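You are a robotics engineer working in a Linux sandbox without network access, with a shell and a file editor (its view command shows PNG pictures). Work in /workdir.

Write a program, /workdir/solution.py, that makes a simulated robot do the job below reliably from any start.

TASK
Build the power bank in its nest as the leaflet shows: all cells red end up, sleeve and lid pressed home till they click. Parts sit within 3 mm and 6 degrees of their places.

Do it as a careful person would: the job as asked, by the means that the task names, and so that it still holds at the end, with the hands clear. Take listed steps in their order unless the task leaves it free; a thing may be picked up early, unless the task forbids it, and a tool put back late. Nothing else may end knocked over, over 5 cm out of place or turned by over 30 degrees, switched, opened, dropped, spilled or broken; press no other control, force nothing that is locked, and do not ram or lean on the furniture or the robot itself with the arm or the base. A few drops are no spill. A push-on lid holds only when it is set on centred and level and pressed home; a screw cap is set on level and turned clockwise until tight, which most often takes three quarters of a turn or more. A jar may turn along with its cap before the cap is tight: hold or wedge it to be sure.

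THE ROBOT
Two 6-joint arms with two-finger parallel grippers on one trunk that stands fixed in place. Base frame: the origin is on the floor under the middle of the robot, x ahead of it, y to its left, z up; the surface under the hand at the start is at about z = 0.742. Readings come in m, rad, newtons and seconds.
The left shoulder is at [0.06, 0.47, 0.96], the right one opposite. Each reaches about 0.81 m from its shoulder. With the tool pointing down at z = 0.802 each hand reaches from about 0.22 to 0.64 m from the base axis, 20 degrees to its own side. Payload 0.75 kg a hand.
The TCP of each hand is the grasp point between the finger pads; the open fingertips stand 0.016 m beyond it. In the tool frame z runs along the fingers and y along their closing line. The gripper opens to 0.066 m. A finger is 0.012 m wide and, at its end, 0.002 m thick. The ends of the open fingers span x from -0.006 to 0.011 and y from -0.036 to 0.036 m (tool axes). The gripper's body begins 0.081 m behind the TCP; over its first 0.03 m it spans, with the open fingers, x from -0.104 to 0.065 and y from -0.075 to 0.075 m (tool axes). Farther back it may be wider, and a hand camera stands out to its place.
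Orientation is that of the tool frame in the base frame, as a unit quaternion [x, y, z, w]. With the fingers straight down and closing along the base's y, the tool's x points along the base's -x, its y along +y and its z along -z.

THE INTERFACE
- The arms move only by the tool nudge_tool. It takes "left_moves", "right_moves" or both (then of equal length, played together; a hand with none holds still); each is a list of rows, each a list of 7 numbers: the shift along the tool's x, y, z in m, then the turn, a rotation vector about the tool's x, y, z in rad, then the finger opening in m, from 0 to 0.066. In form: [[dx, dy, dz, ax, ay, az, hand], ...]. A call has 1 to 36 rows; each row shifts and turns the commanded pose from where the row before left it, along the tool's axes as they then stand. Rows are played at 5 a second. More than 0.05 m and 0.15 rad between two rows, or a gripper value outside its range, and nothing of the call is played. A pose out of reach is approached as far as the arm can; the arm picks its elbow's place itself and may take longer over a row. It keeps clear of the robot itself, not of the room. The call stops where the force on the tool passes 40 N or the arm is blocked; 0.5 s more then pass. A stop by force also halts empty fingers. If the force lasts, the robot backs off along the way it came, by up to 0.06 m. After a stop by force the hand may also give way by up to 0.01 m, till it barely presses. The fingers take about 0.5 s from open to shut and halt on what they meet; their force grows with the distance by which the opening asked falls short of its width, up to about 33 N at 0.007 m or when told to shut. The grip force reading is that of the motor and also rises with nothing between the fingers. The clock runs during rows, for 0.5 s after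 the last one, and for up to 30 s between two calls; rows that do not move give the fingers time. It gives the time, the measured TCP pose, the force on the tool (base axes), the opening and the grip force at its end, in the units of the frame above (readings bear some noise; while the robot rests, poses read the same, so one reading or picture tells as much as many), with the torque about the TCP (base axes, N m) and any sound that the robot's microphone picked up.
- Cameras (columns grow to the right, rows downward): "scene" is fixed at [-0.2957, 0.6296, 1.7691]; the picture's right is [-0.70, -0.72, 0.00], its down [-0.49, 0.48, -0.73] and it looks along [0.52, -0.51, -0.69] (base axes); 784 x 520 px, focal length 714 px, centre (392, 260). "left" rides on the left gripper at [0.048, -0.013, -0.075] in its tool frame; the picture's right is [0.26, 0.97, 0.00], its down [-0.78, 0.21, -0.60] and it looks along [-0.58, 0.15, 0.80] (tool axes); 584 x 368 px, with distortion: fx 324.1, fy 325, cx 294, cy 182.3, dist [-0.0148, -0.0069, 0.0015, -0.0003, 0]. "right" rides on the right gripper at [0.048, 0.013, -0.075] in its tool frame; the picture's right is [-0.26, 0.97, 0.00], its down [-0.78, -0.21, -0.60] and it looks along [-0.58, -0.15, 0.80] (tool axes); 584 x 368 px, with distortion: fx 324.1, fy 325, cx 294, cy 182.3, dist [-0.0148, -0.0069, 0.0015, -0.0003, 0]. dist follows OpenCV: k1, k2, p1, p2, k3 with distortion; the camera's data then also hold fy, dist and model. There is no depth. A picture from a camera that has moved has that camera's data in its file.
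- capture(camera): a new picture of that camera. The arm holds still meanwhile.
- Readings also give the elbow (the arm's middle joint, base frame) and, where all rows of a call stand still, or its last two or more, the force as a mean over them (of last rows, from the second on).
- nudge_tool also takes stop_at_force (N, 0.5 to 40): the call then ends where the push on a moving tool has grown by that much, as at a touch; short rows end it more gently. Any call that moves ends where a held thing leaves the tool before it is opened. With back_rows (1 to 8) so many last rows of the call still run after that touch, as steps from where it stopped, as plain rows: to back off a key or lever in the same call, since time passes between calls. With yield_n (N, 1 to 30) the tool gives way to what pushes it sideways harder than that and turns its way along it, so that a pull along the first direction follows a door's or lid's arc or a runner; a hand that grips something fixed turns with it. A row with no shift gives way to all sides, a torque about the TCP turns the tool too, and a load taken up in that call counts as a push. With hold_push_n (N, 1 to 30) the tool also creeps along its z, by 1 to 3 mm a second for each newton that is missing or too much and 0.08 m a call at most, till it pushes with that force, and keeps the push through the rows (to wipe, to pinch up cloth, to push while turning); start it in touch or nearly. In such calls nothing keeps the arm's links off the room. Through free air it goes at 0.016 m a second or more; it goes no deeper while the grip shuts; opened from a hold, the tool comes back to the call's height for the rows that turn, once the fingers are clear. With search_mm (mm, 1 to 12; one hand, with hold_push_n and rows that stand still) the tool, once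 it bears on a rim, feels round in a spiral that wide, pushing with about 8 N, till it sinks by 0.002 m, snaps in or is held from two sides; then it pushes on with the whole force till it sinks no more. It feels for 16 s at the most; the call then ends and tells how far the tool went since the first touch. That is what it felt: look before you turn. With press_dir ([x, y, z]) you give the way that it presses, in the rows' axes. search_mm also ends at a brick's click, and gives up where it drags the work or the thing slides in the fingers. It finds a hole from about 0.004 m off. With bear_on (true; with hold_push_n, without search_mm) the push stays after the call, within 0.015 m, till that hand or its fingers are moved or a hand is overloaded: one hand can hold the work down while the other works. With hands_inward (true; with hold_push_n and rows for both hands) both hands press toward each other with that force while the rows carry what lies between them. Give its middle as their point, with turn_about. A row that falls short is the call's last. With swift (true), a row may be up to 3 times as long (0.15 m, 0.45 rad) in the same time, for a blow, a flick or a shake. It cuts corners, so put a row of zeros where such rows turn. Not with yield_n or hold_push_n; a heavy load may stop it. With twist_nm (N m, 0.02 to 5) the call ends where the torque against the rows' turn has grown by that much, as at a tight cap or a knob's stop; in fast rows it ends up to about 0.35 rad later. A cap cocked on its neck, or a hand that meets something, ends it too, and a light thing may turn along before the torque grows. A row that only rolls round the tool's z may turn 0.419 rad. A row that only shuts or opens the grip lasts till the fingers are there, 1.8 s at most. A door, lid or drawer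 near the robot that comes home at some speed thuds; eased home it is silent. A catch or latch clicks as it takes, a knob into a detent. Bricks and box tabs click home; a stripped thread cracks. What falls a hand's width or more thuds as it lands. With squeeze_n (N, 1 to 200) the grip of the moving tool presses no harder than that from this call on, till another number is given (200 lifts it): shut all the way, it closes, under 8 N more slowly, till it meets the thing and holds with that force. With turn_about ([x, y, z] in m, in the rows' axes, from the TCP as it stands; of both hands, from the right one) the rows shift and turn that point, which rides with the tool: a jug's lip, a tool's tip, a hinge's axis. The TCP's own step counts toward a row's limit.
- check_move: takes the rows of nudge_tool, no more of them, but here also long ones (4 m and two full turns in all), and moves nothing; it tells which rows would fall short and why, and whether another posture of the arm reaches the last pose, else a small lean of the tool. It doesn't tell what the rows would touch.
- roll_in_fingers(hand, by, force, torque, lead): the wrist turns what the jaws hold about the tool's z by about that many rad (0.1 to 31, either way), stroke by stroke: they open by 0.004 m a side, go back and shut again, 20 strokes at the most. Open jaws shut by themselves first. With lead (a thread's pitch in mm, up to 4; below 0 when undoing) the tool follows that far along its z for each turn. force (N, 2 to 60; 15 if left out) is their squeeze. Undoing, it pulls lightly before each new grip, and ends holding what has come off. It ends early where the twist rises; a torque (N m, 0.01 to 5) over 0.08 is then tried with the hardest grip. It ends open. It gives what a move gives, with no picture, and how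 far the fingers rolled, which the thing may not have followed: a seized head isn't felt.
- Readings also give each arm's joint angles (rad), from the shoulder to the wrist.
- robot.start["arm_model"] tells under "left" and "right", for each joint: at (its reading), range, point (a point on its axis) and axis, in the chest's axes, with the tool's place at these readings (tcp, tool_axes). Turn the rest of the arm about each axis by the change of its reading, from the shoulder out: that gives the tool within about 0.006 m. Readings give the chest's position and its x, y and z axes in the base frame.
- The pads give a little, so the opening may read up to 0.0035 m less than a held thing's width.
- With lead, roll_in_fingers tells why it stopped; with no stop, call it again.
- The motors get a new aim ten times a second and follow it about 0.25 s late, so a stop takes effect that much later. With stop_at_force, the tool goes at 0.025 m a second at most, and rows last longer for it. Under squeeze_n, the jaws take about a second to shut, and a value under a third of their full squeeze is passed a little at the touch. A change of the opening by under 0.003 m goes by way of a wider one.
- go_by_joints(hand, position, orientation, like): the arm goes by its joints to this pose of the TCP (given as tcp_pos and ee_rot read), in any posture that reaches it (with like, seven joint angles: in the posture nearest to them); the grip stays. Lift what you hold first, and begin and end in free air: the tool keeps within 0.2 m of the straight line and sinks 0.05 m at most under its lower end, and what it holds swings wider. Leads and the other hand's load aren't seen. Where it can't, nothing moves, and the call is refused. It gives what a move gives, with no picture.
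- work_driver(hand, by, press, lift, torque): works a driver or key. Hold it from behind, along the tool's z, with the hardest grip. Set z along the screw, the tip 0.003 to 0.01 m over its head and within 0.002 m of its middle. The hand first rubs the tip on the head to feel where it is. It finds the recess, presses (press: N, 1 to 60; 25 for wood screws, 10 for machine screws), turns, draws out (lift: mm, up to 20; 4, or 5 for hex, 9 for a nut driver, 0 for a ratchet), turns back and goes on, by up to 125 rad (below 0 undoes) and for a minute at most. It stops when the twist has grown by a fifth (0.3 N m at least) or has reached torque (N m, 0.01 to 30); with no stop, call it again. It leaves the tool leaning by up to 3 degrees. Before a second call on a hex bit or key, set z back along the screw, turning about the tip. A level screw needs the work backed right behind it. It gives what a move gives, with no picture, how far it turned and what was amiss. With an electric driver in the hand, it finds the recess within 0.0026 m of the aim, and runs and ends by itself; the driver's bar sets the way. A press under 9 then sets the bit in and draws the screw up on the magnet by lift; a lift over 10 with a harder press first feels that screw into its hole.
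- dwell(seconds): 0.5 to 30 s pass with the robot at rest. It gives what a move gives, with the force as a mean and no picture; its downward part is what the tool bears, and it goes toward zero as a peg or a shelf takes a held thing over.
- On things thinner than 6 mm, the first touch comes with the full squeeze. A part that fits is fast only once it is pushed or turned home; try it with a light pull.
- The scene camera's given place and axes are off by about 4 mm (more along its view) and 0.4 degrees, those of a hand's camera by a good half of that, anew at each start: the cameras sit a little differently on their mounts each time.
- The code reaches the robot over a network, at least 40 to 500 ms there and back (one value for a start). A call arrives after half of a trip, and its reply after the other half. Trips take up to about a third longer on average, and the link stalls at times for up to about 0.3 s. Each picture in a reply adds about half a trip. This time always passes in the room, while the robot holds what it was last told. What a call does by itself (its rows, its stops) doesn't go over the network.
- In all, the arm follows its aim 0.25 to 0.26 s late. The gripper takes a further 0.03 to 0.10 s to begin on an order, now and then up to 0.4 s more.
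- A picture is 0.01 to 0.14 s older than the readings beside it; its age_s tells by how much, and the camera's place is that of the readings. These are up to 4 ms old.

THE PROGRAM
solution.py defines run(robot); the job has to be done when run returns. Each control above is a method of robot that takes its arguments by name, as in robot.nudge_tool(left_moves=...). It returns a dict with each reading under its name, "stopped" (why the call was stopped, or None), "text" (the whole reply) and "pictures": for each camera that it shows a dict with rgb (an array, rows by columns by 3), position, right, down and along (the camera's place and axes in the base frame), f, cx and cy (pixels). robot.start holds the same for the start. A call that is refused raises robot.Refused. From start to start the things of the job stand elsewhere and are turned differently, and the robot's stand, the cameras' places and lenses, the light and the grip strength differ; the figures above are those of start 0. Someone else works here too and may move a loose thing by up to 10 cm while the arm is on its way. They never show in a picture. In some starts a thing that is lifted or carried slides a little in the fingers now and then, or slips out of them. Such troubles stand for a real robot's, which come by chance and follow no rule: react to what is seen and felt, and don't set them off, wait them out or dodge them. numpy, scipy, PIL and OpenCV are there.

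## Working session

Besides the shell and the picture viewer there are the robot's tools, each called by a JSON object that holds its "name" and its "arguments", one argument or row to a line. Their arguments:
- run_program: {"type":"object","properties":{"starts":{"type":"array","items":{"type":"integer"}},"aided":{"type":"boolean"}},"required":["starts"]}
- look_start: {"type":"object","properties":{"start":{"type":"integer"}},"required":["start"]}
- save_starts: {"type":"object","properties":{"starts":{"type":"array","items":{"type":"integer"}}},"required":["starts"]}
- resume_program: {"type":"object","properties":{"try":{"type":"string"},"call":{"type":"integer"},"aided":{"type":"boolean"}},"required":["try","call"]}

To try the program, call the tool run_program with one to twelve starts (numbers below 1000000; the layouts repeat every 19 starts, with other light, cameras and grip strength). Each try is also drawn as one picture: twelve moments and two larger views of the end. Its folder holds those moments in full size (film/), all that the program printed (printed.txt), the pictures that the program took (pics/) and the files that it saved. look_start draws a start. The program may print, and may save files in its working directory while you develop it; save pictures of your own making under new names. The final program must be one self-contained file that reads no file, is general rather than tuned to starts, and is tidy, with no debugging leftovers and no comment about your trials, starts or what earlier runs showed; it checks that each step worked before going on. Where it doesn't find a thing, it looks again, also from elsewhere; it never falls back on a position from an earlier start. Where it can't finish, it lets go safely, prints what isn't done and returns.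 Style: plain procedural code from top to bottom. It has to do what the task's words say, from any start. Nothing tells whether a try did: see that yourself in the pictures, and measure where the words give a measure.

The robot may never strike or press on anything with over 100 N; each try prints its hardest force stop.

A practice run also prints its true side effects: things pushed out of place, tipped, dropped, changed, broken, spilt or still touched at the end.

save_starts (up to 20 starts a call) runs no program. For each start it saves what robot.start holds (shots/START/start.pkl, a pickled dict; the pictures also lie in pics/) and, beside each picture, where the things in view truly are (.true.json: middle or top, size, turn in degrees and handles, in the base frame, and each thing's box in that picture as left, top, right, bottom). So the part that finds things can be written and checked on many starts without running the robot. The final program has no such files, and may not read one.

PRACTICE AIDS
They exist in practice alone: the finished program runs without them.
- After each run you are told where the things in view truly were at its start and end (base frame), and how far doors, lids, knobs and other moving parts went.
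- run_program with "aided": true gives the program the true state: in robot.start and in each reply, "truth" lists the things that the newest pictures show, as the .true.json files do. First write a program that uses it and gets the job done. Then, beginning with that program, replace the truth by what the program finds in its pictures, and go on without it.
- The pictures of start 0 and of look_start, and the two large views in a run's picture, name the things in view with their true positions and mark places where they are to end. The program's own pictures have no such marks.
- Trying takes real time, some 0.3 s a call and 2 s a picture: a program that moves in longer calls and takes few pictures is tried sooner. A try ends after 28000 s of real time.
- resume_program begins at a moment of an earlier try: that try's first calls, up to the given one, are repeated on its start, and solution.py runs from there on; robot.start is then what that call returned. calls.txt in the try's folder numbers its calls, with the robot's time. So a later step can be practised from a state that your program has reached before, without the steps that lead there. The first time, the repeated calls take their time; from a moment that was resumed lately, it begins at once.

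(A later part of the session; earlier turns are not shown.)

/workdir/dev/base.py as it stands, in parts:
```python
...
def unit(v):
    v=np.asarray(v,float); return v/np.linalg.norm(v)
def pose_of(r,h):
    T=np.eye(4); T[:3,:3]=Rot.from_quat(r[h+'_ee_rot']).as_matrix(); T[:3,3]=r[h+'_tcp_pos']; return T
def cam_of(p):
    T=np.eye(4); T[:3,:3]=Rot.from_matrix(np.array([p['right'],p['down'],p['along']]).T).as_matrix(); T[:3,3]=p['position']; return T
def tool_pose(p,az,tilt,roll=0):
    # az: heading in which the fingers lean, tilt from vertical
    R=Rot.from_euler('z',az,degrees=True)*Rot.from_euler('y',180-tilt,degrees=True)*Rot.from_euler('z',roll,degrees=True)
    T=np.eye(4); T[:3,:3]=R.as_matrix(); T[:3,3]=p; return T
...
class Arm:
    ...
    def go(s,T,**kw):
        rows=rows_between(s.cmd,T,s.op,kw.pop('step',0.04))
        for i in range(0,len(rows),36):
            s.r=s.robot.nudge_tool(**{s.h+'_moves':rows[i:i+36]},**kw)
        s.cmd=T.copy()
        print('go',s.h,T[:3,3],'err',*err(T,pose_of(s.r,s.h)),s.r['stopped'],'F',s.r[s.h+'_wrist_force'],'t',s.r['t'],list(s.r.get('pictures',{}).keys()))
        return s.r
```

```bash
cd /workdir; ls runs/003_start0 runs/003_start0/*/ | head -80; cut -c1-400 runs/003_start0/printed.txt; head -5 runs/003_start0/calls.txt
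```

```text
runs/003_start0:
calls.txt
film
film.png
pics
printed.txt
solution.py

runs/003_start0/film/:
00_0s.png
01_5s.png
02_5s.png
03_10s.png
04_16s.png
05_22s.png
06_22s.png
07_27s.png
08_32s.png
09_37s.png
10_37s.png
11_38s.png

runs/003_start0/pics/:
000_left.json
000_left.png
000_right.json
000_right.png
000_scene.json
000_scene.png
005_right.json
005_right.png
007_right.json
007_right.png
009_right.json
009_right.png
012_right.json
012_right.png
014_right.json
014_right.png
017_right.json
017_right.png
022_left.json
022_left.png
024_left.json
024_left.png
027_left.json
027_left.png
029_left.json
029_left.png
032_left.json
032_left.png
034_left.json
034_left.png
[{'name': 'bottom cap', 'centre': [0.288, -0.068, 0.749], 'size': [0.076, 0.054, 0.013], 'yaw': 90.0, 'tilt': 0, 'foot_top_z': [0.742, 0.755]}, {'name': 'green contact board', 'centre': [0.411, -0.188, 0.756], 'size': [0.068, 0.046, 0.003], 'yaw': -93.0, 'tilt': 0, 'foot_top_z': [0.755, 0.758]}, {'name': 'cell cage', 'centre': [0.322, 0.296, 0.782], 'size': [0.068, 0.046, 0.08], 'yaw': 54.0, 'tilt
0.8963649272918701
t: 1.0
left_tcp_pos: [0.3452, 0.0737, 1.0239]
left_ee_rot: [0.002, 1.0, 0.008, -0.004]
left_wrist_force: [0.9, -1.3, 0.7]
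left_mean force: [0.89, -1.31, 1.17]
left_moment: [0.09, 0.23, 0.01]
left_opening: 0.066
left_finger_force: 0.2
left_joint angles: [0.948, 0.485, 0.0, 0.998, -0.003, 1.674, 0.944]
left_elbow: [0.172, 0.3129, 1.1971]
right_tcp_pos: [0.3471, -0.2321, 1.0765]
right_ee_rot: [-0.001, 1.0, -0.004, -0.005]
right_wrist_force: [0.8, 0.5, 0.5]
right_mean force: [0.34, 0.52, 0.42]
right_moment: [-0.1, -0.04, 0.03]
right_opening: 0.066
right_finger_force: 0.1
right_joint angles: [0.691, 0.056, 0.0, 1.447, 0.0, 1.653, 0.689]
right_elbow: [0.1191, -0.421, 1.2559]
left joints allow a turn about the tool's z of: [4.014, -2.094]
chest position: [-0.0, -0.0, 0.9598]
chest axes: [[1.0, 0.0, 0.0], [0.0, 1.0, 0.0], [0.0, 0.0, 1.0]]
dict_keys(['stopped', 'text', 't', 'left_tcp_pos', 'left_ee_rot', 'left_wrist_force', 'left_mean force', 'left_moment', 'left_opening', 'left_finger_force', 'left_joint angles', 'left_elbow', 'right_tcp_pos', 'right_ee_rot', 'right_wrist_force', 'right_mean force', 'right_moment', 'right_opening', 'right_finger_force', 'right_joint angles', 'right_elbow', "left joints allow a turn about the tool's
go left [0.3 0.3 1. ] err [ 1.1 -2.6 -0.5] [-0.3438  0.3438 -0.    ] None F [7.0, -5.4, 1.6] t 3.2 []
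go right [ 0.45 -0.13  1.  ] err [-2.  -4.3 -0.2] [-0.2731  0.7545 -0.0556] None F [-8.6, -9.0, -2.2] t 5.2 []
1.0052518844604492
go right [ 0.44 -0.13  0.92] err [1.9 0.  5.4] [ 0.1931 -0.1531 -0.2023] None F [1.6, 1.4, 4.2] t 7.6 []
0.8565089702606201
go right [ 0.42 -0.13  0.85] err [2.7 0.3 6.1] [ 0.2275 -0.2624 -0.3159] None F [0.7, 1.7, 4.7] t 9.8 []
0.7702004909515381
go right [ 0.45 -0.03  1.  ] err [ 0.2 -2.  -1.4] [-0.4007 -0.0677 -0.2218] None F [-9.7, -14.9, -4.5] t 12.6 []
0.7103877067565918
go right [ 0.44 -0.03  0.92] err [2.1 0.5 3.5] [ 0.0696 -0.0266 -0.2344] None F [1.5, 2.1, 4.6] t 14.9 []
0.7231035232543945
go right [ 0.42 -0.03  0.85] err [2.1 1.  4.6] [ 0.0816 -0.1628 -0.227 ] None F [1.1, 1.9, 4.4] t 17.2 []
0.8362762928009033
taken
dict_keys(['stopped', 'text', 'taken', 'truth', 'pictures'])
[{'name': 'bottom cap', 'centre': [0.288, -0.068, 0.749], 'size': [0.076, 0.054, 0.013], 'yaw': 90.0, 'tilt': 0, 'foot_top_z': [0.742, 0.755]}, {'name': 'green contact board', 'centre': [0.411, -0.188, 0.756], 'size': [0.068, 0.046, 0.003], 'yaw': -93.0, 'tilt': 0, 'foot_top_z': [0.755, 0.758]}, {'name': 'cell cage', 'centre': [0.322, 0.296, 0.782], 'size': [0.068, 0.046, 0.08], 'yaw': 54.0, 'tilt
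go right [ 0.33 -0.2   1.  ] err [ 2.3  2.8 -4.4] [-0.3438 -0.1146 -0.    ] None F [8.9, 8.9, 1.0] t 20.3 []
go right [ 0.33 -0.3   1.  ] err [ 1.   1.6 -1.5] [-0.2292  0.3438 -0.1146] None F [9.3, 6.0, 2.5] t 22.0 []
go left [0.45 0.13 1.  ] err [-2.4  2.4 -0.4] [0.0404 0.6624 0.0083] None F [-7.5, 7.4, -1.8] t 24.2 []
go left [0.44 0.13 0.92] err [ 2.4 -0.2  6.2] [-0.4408 -0.1314  0.2643] None F [0.2, -0.3, 4.5] t 26.6 []
go left [0.42 0.13 0.87] err [ 2.4 -1.   6.8] [-0.4505 -0.2429  0.2664] None F [0.8, -1.7, 4.4] t 28.9 []
go left [0.45 0.03 1.  ] err [-0.3  1.2  0.8] [-0.0696 -0.0266  0.2344] None F [-9.5, 13.3, -3.2] t 31.6 []
go left [0.44 0.03 0.92] err [2.  0.2 5.8] [-0.4161 -0.1336  0.1528] None F [1.2, -1.0, 4.3] t 34.0 []
go left [0.42 0.03 0.87] err [ 2.6 -0.7  6.6] [-0.4161 -0.1336  0.1528] None F [0.0, -1.3, 3.5] t 36.1 []
{'stopped': None, 'text': 'left hand would fall short: row 1 (row 1: the arm is stretched; short by 0.179 m and 0.0 rad; no clear posture reaches the last pose from here)', 'left hand would fall short': 'row 1 (row 1: the arm is stretched; short by 0.179 m and 0.0 rad; no clear posture reaches the last pose from here)', 'truth': [{'name': 'bottom cap', 'centre': [0.288, -0.068, 0.749], 'size': [0.
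1 1.0 s nudge_tool
2 3.2 s nudge_tool
3 5.2 s nudge_tool
4 5.7 s capture
5 7.6 s nudge_tool
```

View /workdir/runs/003_start0/film.png

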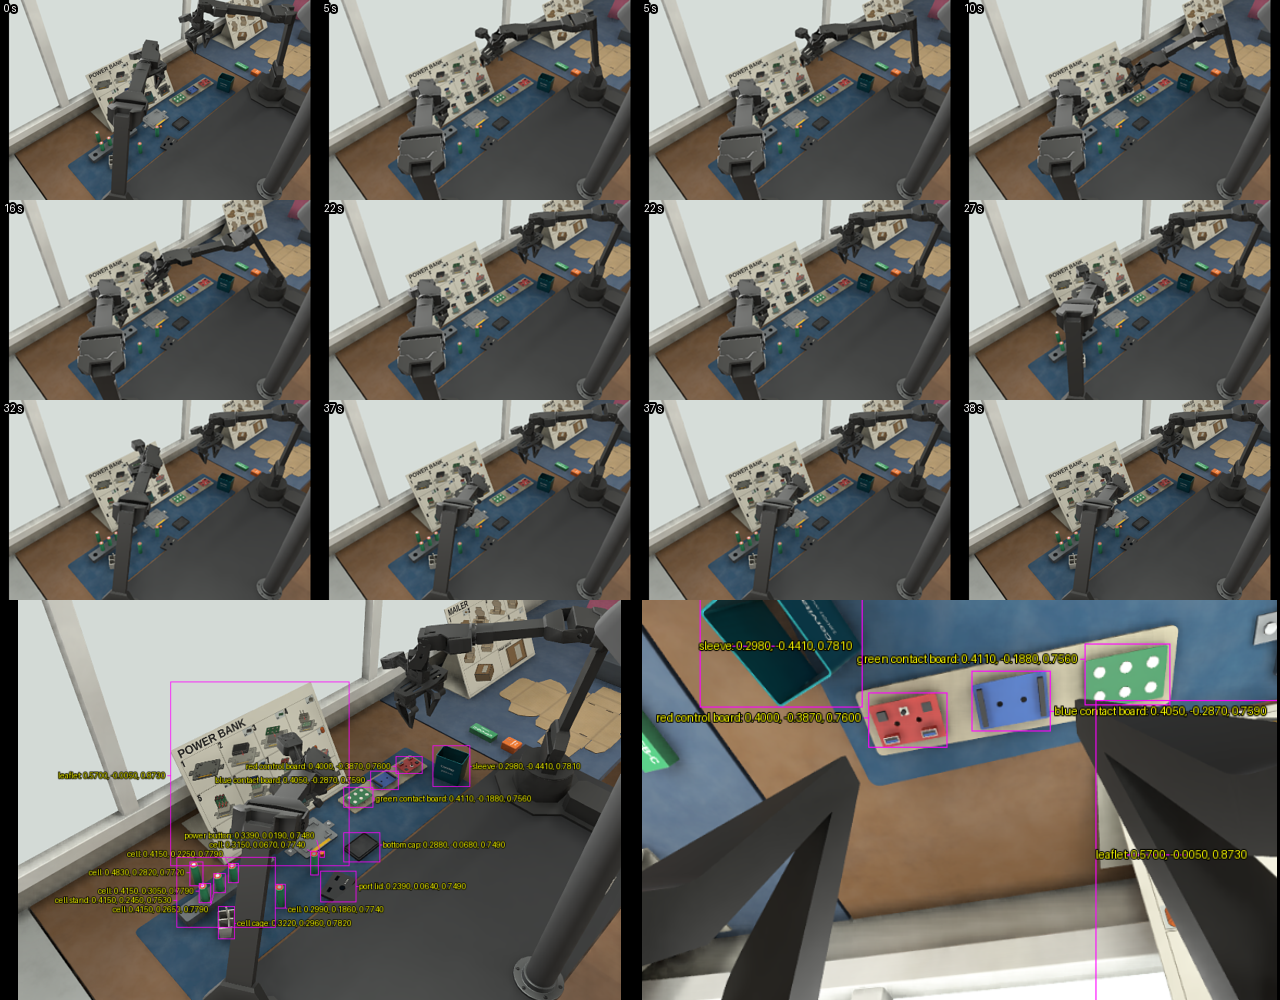

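```bash
cd /workdir; cat > dev/mont.py <<'EOF'
import sys,cv2,numpy as np
def mont(files,out,cols=2,scale=1.0,rot=False):
    ims=[cv2.imread(f) if isinstance(f,str) else f for f in files]
    if rot: ims=[cv2.rotate(i,cv2.ROTATE_180) for i in ims]
    h,w=ims[0].shape[:2]
    ims=[cv2.resize(i,(int(w*scale),int(h*scale)),interpolation=cv2.INTER_CUBIC if scale>=1 else cv2.INTER_AREA) for i in ims]
    for i,f in zip(ims,files):
        if isinstance(f,str): cv2.putText(i,f.split('/')[-1][:-4],(3,14),0,0.5,(0,255,255),1)
    while len(ims)%cols: ims.append(ims[0]*0)
    cv2.imwrite(out,np.vstack([np.hstack(ims[i:i+cols]) for i in range(0,len(ims),cols)]))
if __name__=='__main__':
    mont(sys.argv[5:],sys.argv[1],int(sys.argv[2]),float(sys.argv[3]),sys.argv[4]=='1')
EOF
P=runs/003_start0/pics; python3 dev/mont.py v/a.png 2 1.35 1 $P/005_right.png $P/007_right.png $P/009_right.png $P/012_right.png $P/014_right.png $P/017_right.png;  python3 dev/mont.py v/b.png 2 1.35 1 $P/02[2-9]_left.png $P/03*_left.png
```

```text
(no output)
```

View /workdir/v/a.png

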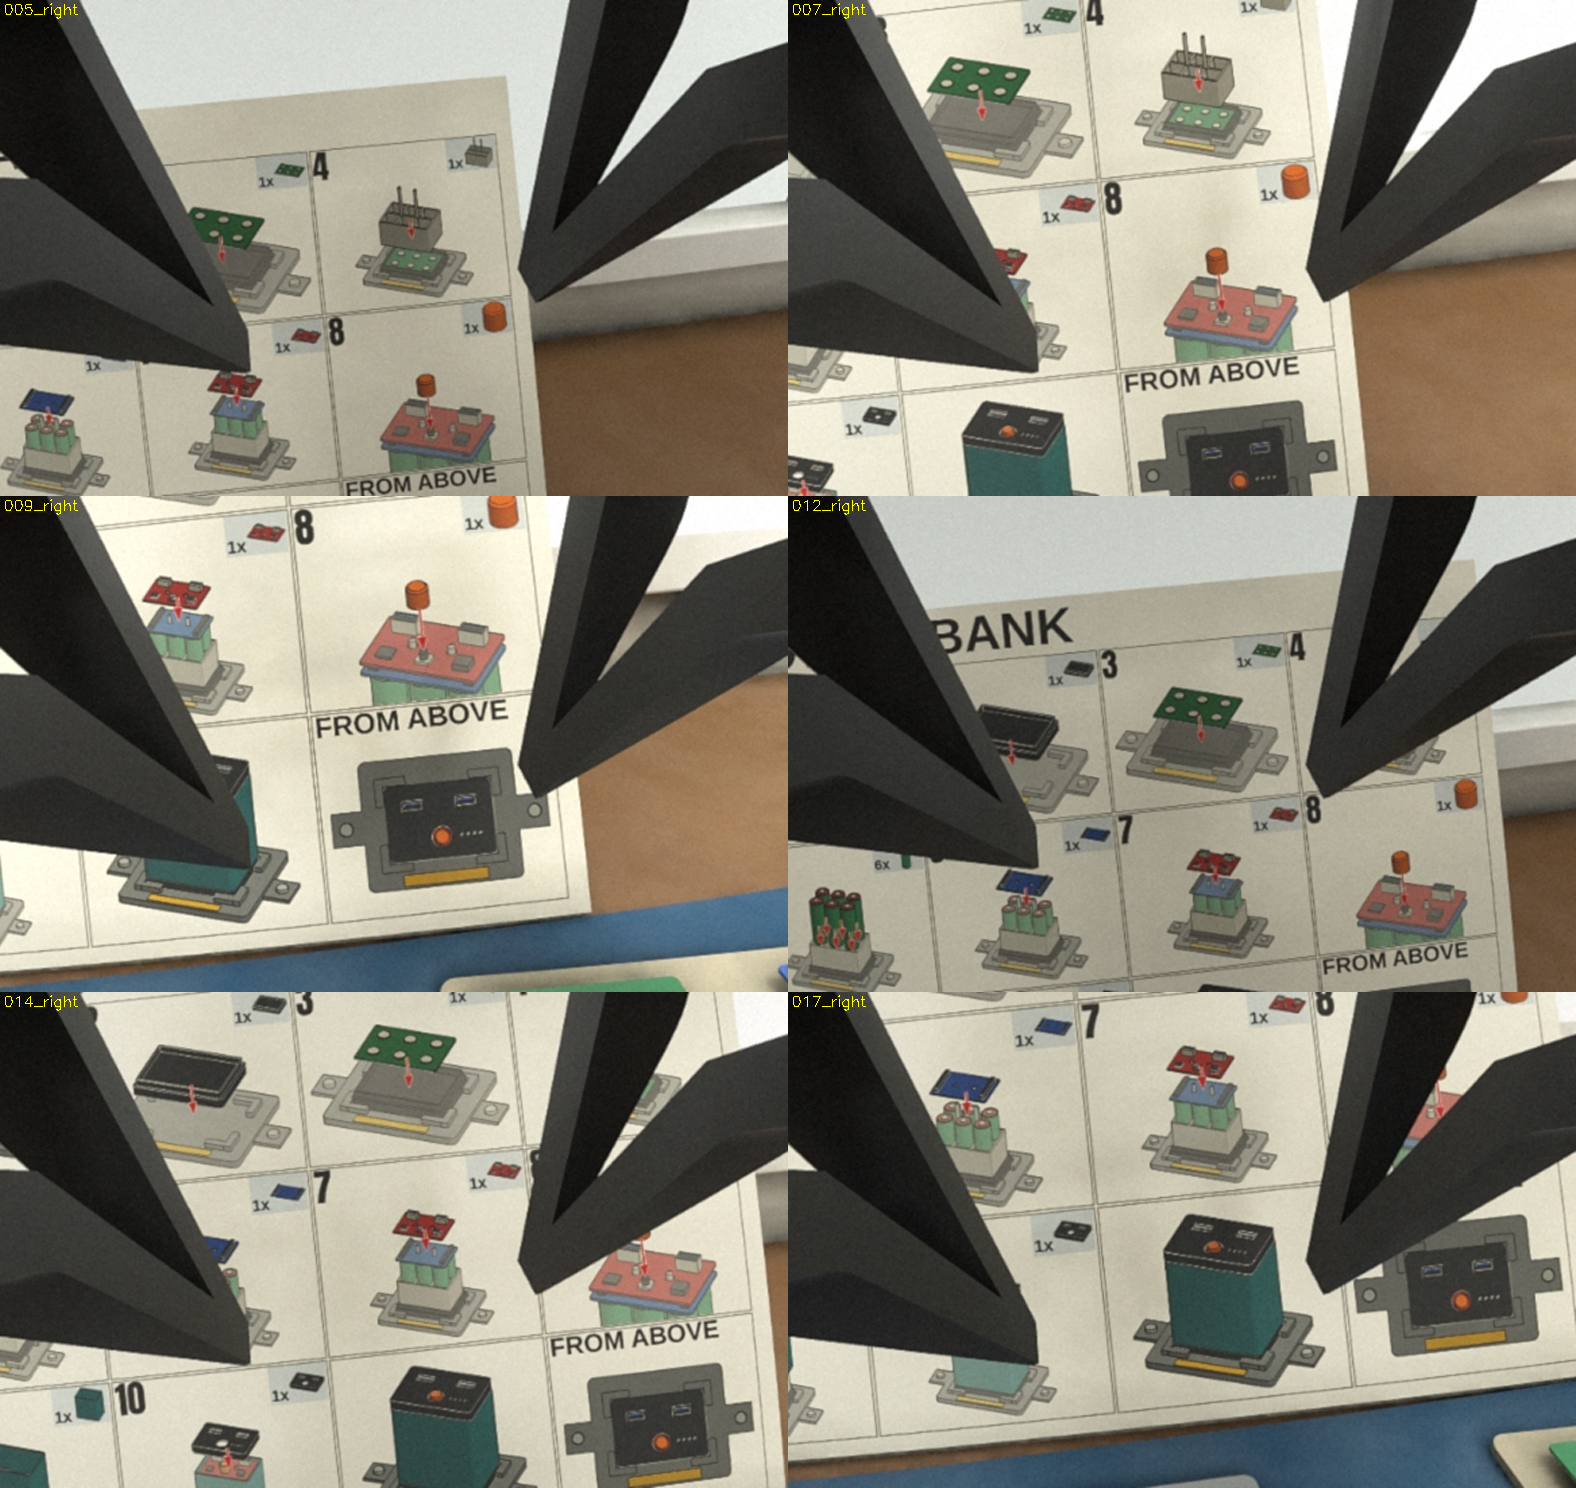

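View /workdir/v/b.png

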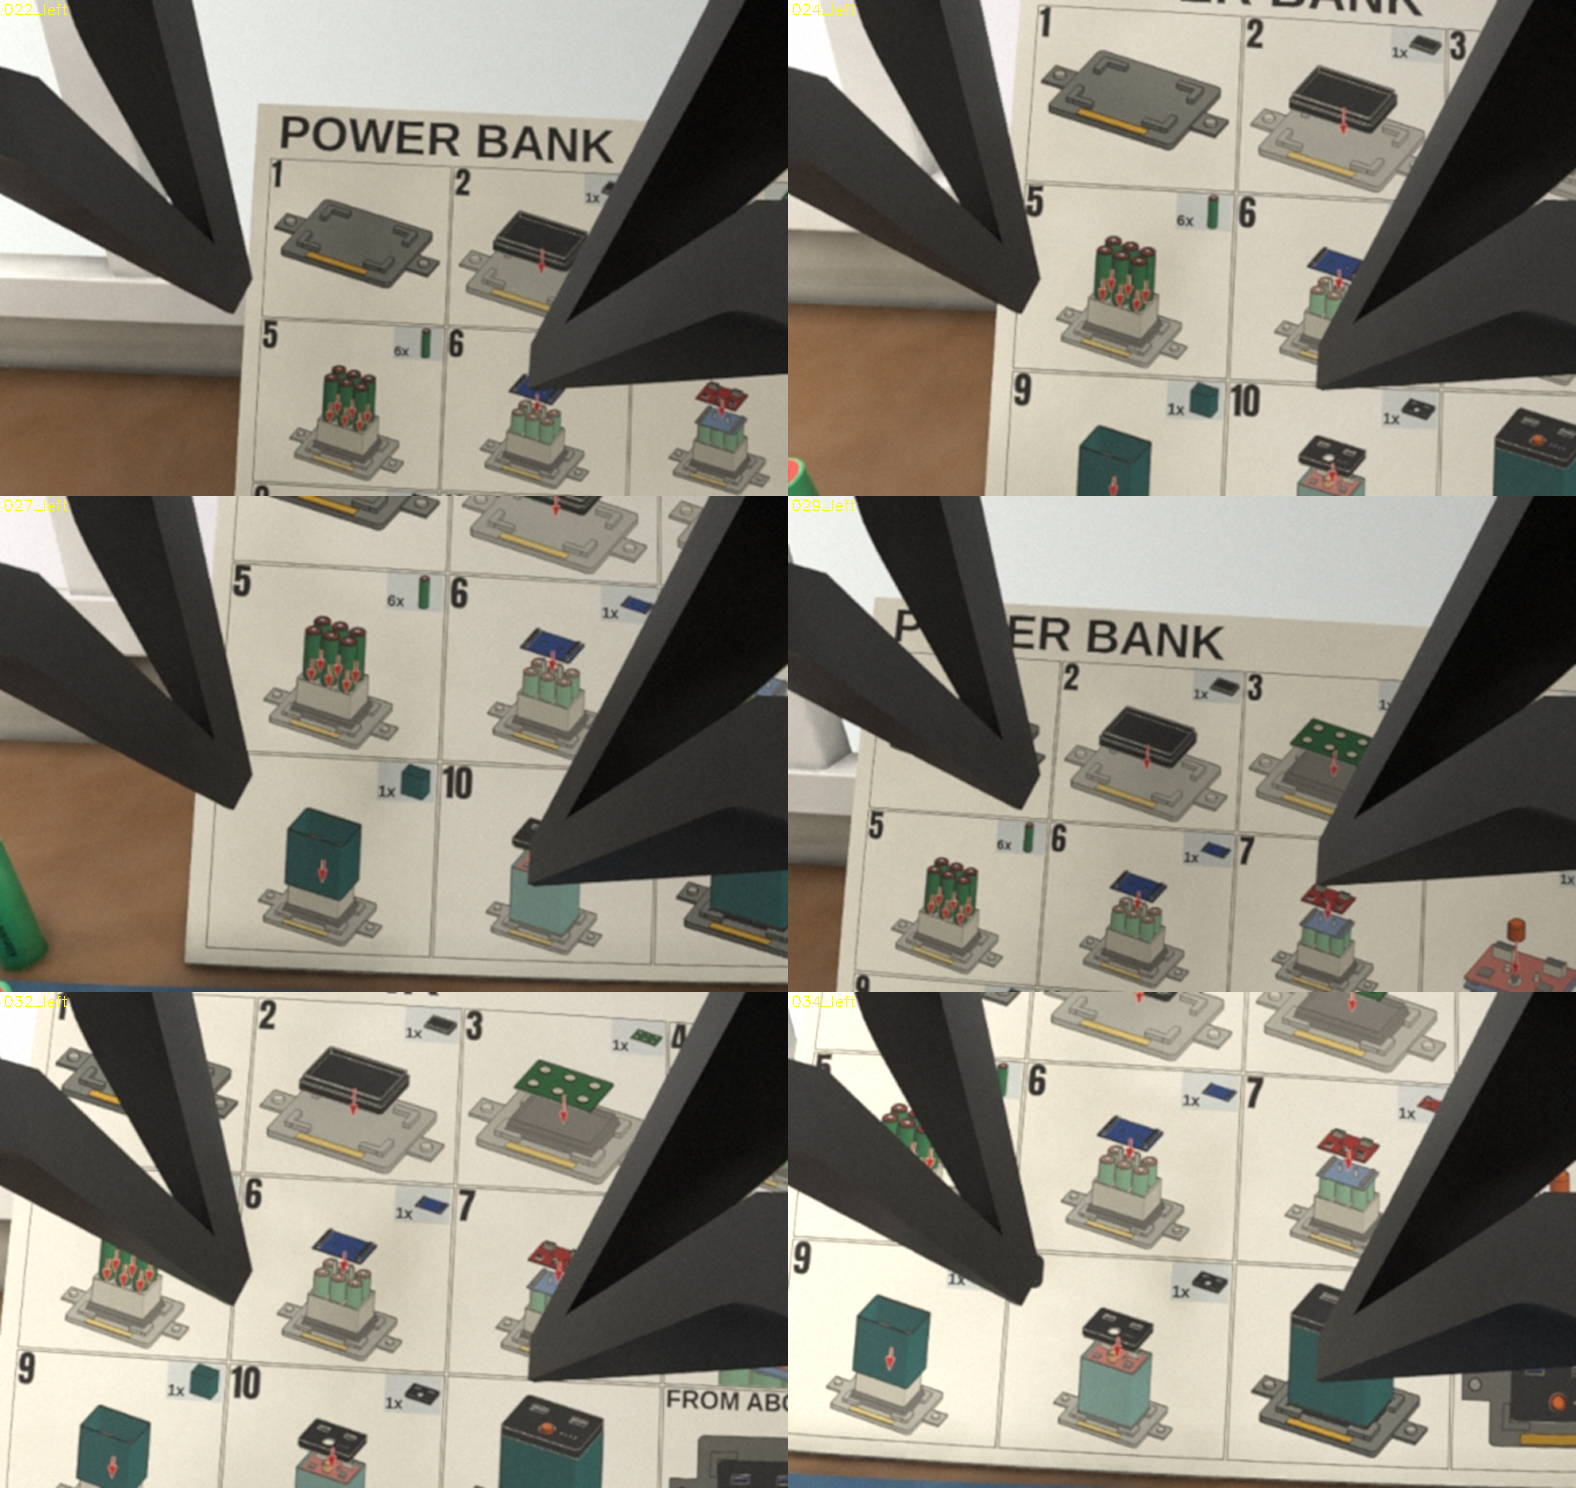

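```bash
cd /workdir; cat >> dev/base.py <<'EOF'
def mount(robot,h):
    return np.linalg.inv(pose_of(robot.start,h))@cam_of(robot.start['pictures'][h])
SH={'left':np.array([0.06,0.47,0.96]),'right':np.array([0.06,-0.47,0.96])}
def reach(h,T):
    return np.linalg.norm(T[:3,3]-0.1996*T[:3,2]-SH[h])
def view_pose(M,target,dist,az,tilt,roll=0,uv=(0,-0.2)):
    T=tool_pose([0,0,0],az,tilt,roll)
    p=(M@np.r_[unit([uv[0],uv[1],1])*dist,1])[:3]
    T[:3,3]=np.array(target)-T[:3,:3]@p
    return T
EOF
cat > dev/e2.py <<'EOF'
def run(robot):
    A={h:Arm(robot,h) for h in ('left','right')}
    M={h:mount(robot,h) for h in A}
    print(M)
    log=[]
    def shots(h,name,p,dist,views):
        for az,tilt in views:
            T=view_pose(M[h],p,dist,az,tilt)
            if reach(h,T)>0.6: print('skip',name,az,tilt); continue
            if T[2,3]<0.83: print('low',T[2,3])
            A[h].go(T)
            r=robot.capture(camera=h)
            log.append((name,h,r['pictures'][h],{k:v for k,v in A[h].r.items() if k!='pictures'}))
    A['right'].go(tool_pose([0.3,-0.35,1.0],0,0))
    A['left'].go(tool_pose([0.3,0.2,1.0],0,0))
    V=[(-40,-25),(-40,10),(-100,10),(30,10),(30,-10)]
    shots('left','cage',[0.322,0.296,0.785],0.19,[(-40,-25),(-40,10),(-100,0),(-100,15),(30,10),(30,-10)])
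    shots('left','cell',[0.299,0.186,0.79],0.17,[(-30,-25),(-30,10),(-80,10)])
    shots('left','lid',[0.239,0.064,0.75],0.19,[(-30,-25),(-30,0),(-90,0),(-130,10),(-70,25)])
    shots('left','nest',[0.41,0.0,0.75],0.21,[(-30,0),(-60,10),(-90,10),(-90,25),(-120,25)])
    A['left'].go(tool_pose([0.3,0.25,1.0],0,0))
    A['right'].go(tool_pose([0.3,-0.2,0.95],0,0))
    shots('right','nest',[0.41,0.0,0.75],0.21,[(30,0),(60,10),(90,10),(90,25),(120,25)])
    shots('right','button',[0.339,0.019,0.75],0.15,[(40,0),(60,15)])
    shots('right','cap',[0.288,-0.068,0.75],0.15,[(30,-25),(30,0),(0,15),(90,0),(130,10),(70,25)])
    shots('right','green',[0.411,-0.188,0.757],0.14,[(30,-20),(0,0),(0,20),(90,0),(130,10),(70,25)])
    shots('right','blue',[0.405,-0.287,0.757],0.14,[(30,-30),(0,0),(0,20),(90,0),(130,10),(50,15)])
    shots('right','red',[0.4,-0.387,0.757],0.15,[(0,-30),(0,0),(50,-10),(90,-5),(-50,-5),(-90,5)])
    A['right'].go(tool_pose([0.3,-0.38,0.95],0,0))
    shots('right','sleeve',[0.298,-0.441,0.8],0.19,[(0,-30),(0,0),(0,15),(60,0),(100,15),(-60,10)])
    pickle.dump(log,open('log.pkl','wb'))
EOF
cat dev/base.py dev/e2.py > solution.py
```

```text
(no output)
```

{"name": "run_program", "arguments": {
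  "starts": [0]
}}

```text
start 0: the program ran to its end; ended at 196 s after 117 calls; force stops 0; side effects: none; picture: runs/004_start0/film.png
truly, at the start (base frame, m): bottom cap middle [0.288, -0.068, 0.749], turned 90.0 degrees; green contact board middle [0.411, -0.188, 0.756], turned -93.0 degrees; cell cage middle [0.322, 0.296, 0.782], turned 54.0 degrees; cell middle [0.483, 0.282, 0.772], turned -49.0 degrees; cell middle [0.415, 0.305, 0.779], turned -50.0 degrees; cell middle [0.415, 0.265, 0.779], turned -10.0 degrees; cell middle [0.415, 0.225, 0.779], turned 30.0 degrees; cell middle [0.299, 0.186, 0.774], turned -163.0 degrees; cell middle [0.315, 0.067, 0.774], turned 27.0 degrees; blue contact board middle [0.405, -0.287, 0.759], turned -93.0 degrees; red control board middle [0.4, -0.387, 0.76], turned -93.0 degrees; power button middle [0.339, 0.019, 0.748], turned 69.0 degrees; sleeve middle [0.298, -0.441, 0.781], turned -167.0 degrees; port lid middle [0.239, 0.064, 0.749], turned -74.0 degrees; leaflet middle [0.57, -0.005, 0.873], turned -91.0 degrees; cell stand middle [0.415, 0.245, 0.753], turned -90.0 degrees
truly, at the end (base frame, m): bottom cap middle [0.288, -0.068, 0.749], turned 90.0 degrees; green contact board middle [0.411, -0.188, 0.756], turned -93.0 degrees; cell cage middle [0.322, 0.296, 0.782], turned 54.0 degrees; cell middle [0.299, 0.186, 0.774], turned -163.0 degrees; cell middle [0.315, 0.067, 0.774], turned 27.0 degrees; blue contact board middle [0.405, -0.287, 0.759], turned -93.0 degrees; red control board middle [0.4, -0.387, 0.76], turned -93.0 degrees; power button middle [0.275, -0.006, 0.748], turned 71.0 degrees; sleeve middle [0.298, -0.441, 0.781], turned -167.0 degrees;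 port lid middle [0.239, 0.064, 0.749], turned -74.0 degrees; board rest middle [0.405, -0.287, 0.748], turned -93.0 degrees; cell stand middle [0.415, 0.245, 0.753], turned -90.0 degrees; charger middle [0.243, -0.675, 0.753], turned -90.0 degrees; cable box middle [0.34, -0.675, 0.749], turned -92.0 degrees; boxed phone middle [0.12, -0.675, 0.75], turned -88.0 degrees; leaflet middle [0.588, -0.009, 0.873], turned -87.0 degrees
] t 132.5 []
low 0.808404201302953
go right [ 0.3947 -0.2838  0.8084] err [ 0.064  -0.3469 -4.4042] [-0.3438  1.1459 -0.1146] None F [10.7, 5.7, -5.4] t 135.4 []
low 0.8017936487386932
go right [ 0.3778 -0.2838  0.8018] err [ 1.4263 -1.0469 -3.2936] [-0.3918  1.     -0.4183] None F [7.2, 6.4, -6.0] t 137.8 []
low 0.808404201302953
go right [ 0.4018 -0.2973  0.8084] err [-1.4531  0.764   1.6958] [ 0.1621  0.1621 -0.3242] None F [-7.1, -3.5, 2.5] t 142.2 []
low 0.8058409284692408
go right [ 0.4147 -0.3037  0.8058] err [-1.3478  0.2682  1.8591] [0.1319 0.1903 0.2219] None F [-9.4, -3.4, 2.0] t 145.1 []
low 0.8039961230406542
go right [ 0.3876 -0.3027  0.804 ] err [ 0.7119 -0.6005 -3.3961] [0.1314 0.9831 0.1929] None F [9.6, 2.9, -5.5] t 149.3 []
low 0.8165440160216761
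go right [ 0.4178 -0.3827  0.8165] err [-0.051   0.9503  1.056 ] [ 0.3697 -0.0929  0.4942] None F [-11.0, -1.6, 2.6] t 152.8 []
low 0.8174421390295261
go right [ 0.3856 -0.3827  0.8174] err [ 0.7992  0.4503 -3.1421] [0.3438 1.1459 0.2292] None F [9.7, 1.4, -5.7] t 155.5 []
low 0.8190242778538462
go right [ 0.3943 -0.387   0.819 ] err [-0.9994 -0.6732  1.3757] [ 0.2912  0.3875 -0.1545] None F [-9.3, -2.6, 1.4] t 158.8 []
low 0.8184671093501913
go right [ 0.3957 -0.3961  0.8185] err [-0.2503  2.2765 -4.2671] [-0.1867  0.9677 -0.1233] None F [10.3, 3.1, -4.7] t 161.7 []
low 0.8184671093501913
go right [ 0.3975 -0.3773  0.8185] err [ 0.8022  1.6511 -2.5671] [0.339  0.7711 0.7863] None F [8.2, 1.9, -3.0] t 167.4 []
low 0.8159571675348849
go right [ 0.4043 -0.3674  0.816 ] err [-1.4497 -0.7123  1.3428] [0.4609 0.4963 0.2217] None F [-9.1, -3.7, 1.0] t 170.6 []
go right [ 0.3  -0.38  0.95] err [ 3.7 -0.3 -0.2] [ 0.1146  0.     -0.2292] None F [8.8, 2.2, -0.8] t 174.9 []
go right [ 0.3195 -0.4322  0.8991] err [-1.3023  1.2392  1.4773] [ 0.3914 -0.0929  0.1324] None F [-8.5, -0.3, -0.1] t 176.9 []
go right [ 0.2671 -0.4322  0.8966] err [ 1.9398 -0.0608  1.2061] [0.5729 0.4584 0.    ] None F [7.3, 0.8, -0.1] t 179.7 []
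go right [ 0.2431 -0.4322  0.8853] err [2.1859 0.2392 1.6053] [0.4394 0.4089 0.1734] None F [7.0, 0.9, 1.1] t 181.9 []
go right [ 0.2749 -0.4634  0.8966] err [-0.943   2.3143 -0.7939] [0.5115 0.0307 0.2572] None F [-6.8, 0.7, -2.5] t 185.4 []
go right [ 0.2989 -0.4966  0.8853] err [-1.3031  2.6734 -0.4947] [ 0.3535 -0.1566  0.1235] None F [-6.9, 2.8, -1.4] t 188.5 []
go right [ 0.282  -0.3957  0.8898] err [-0.5655 -1.5941  0.0462] [0.3238 0.0342 0.4506] None F [-5.7, -2.9, -1.1] t 194.7 []
```

```bash
cd /workdir; ls runs/004_start0; head -12 runs/004_start0/printed.txt; grep skip runs/004_start0/printed.txt; cp runs/004_start0/log.pkl dev/log4.pkl; python3 -c "
import pickle,sys,cv2
sys.path.insert(0,'dev')
from mont import mont
L=pickle.load(open('dev/log4.pkl','rb'))
import collections
g=collections.defaultdict(list)
for i,(n,h,p,r) in enumerate(L):
    im=p['rgb'][:,:,::-1]
    c=im[10:230,150:440] if n!='nest' else im[0:300,100:490]
    c=cv2.resize(cv2.rotate(c,cv2.ROTATE_180),(522,396),interpolation=cv2.INTER_CUBIC)
    cv2.putText(c,str(i),(3,14),0,0.5,(0,255,255),1)
    g[n].append(c)
print({k:len(v) for k,v in g.items()})
mont(g['cage']+g['cell'],'v/a.png',3); mont(g['nest'],'v/b.png',3); mont(g['lid']+g['cap']+g['button'],'v/c.png',3);mont(g['green'][:3]+g['blue'][:3]+g['red'],'v/d.png',3);mont(g['sleeve'],'v/e.png',3)
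"
```

```text
calls.txt
film
film.png
log.pkl
pics
printed.txt
solution.py
{'left': array([[ 0.2584, -0.7749, -0.5769,  0.0471],
       [ 0.966 ,  0.2079,  0.1534, -0.0119],
       [ 0.0011, -0.597 ,  0.8023, -0.0746],
       [ 0.    ,  0.    ,  0.    ,  1.    ]]), 'right': array([[-0.2543, -0.7762, -0.5769,  0.0476],
       [ 0.9671, -0.2031, -0.1531,  0.0122],
       [ 0.0016, -0.5969,  0.8023, -0.0751],
       [ 0.    ,  0.    ,  0.    ,  1.    ]])}
go right [ 0.3  -0.35  1.  ] err [0.5 1.1 0.1] [-0.1146  0.3438 -0.2292] None F [7.1, 3.6, 2.2] t 1.6 []
go left [0.3 0.2 1. ] err [ 1.3 -2.1 -2.1] [0.3438 0.3438 0.1146] None F [6.6, -8.3, 1.4] t 3.4 []
go left [0.3259 0.2811 0.8863] err [-0.5786 -3.932   3.5854] [-0.8268 -0.6206  0.1059] None F [-4.5, 2.6, 1.7] t 5.8 []
go left [0.2796 0.3199 0.8752] err [-0.0268 -3.0418 -0.0779] [-0.0617  0.4948 -0.283 ] None F [6.1, -4.4, -0.8] t 8.5 []
go left [0.3187 0.3285 0.8821] err [-2.2022 -1.63    1.0832] [-0.66   -0.105   0.3448] None F [-4.0, 1.6, -0.1] t 12.2 []
{'cage': 6, 'cell': 3, 'lid': 5, 'nest': 10, 'button': 2, 'cap': 6, 'green': 6, 'blue': 6, 'red': 6, 'sleeve': 6}
```

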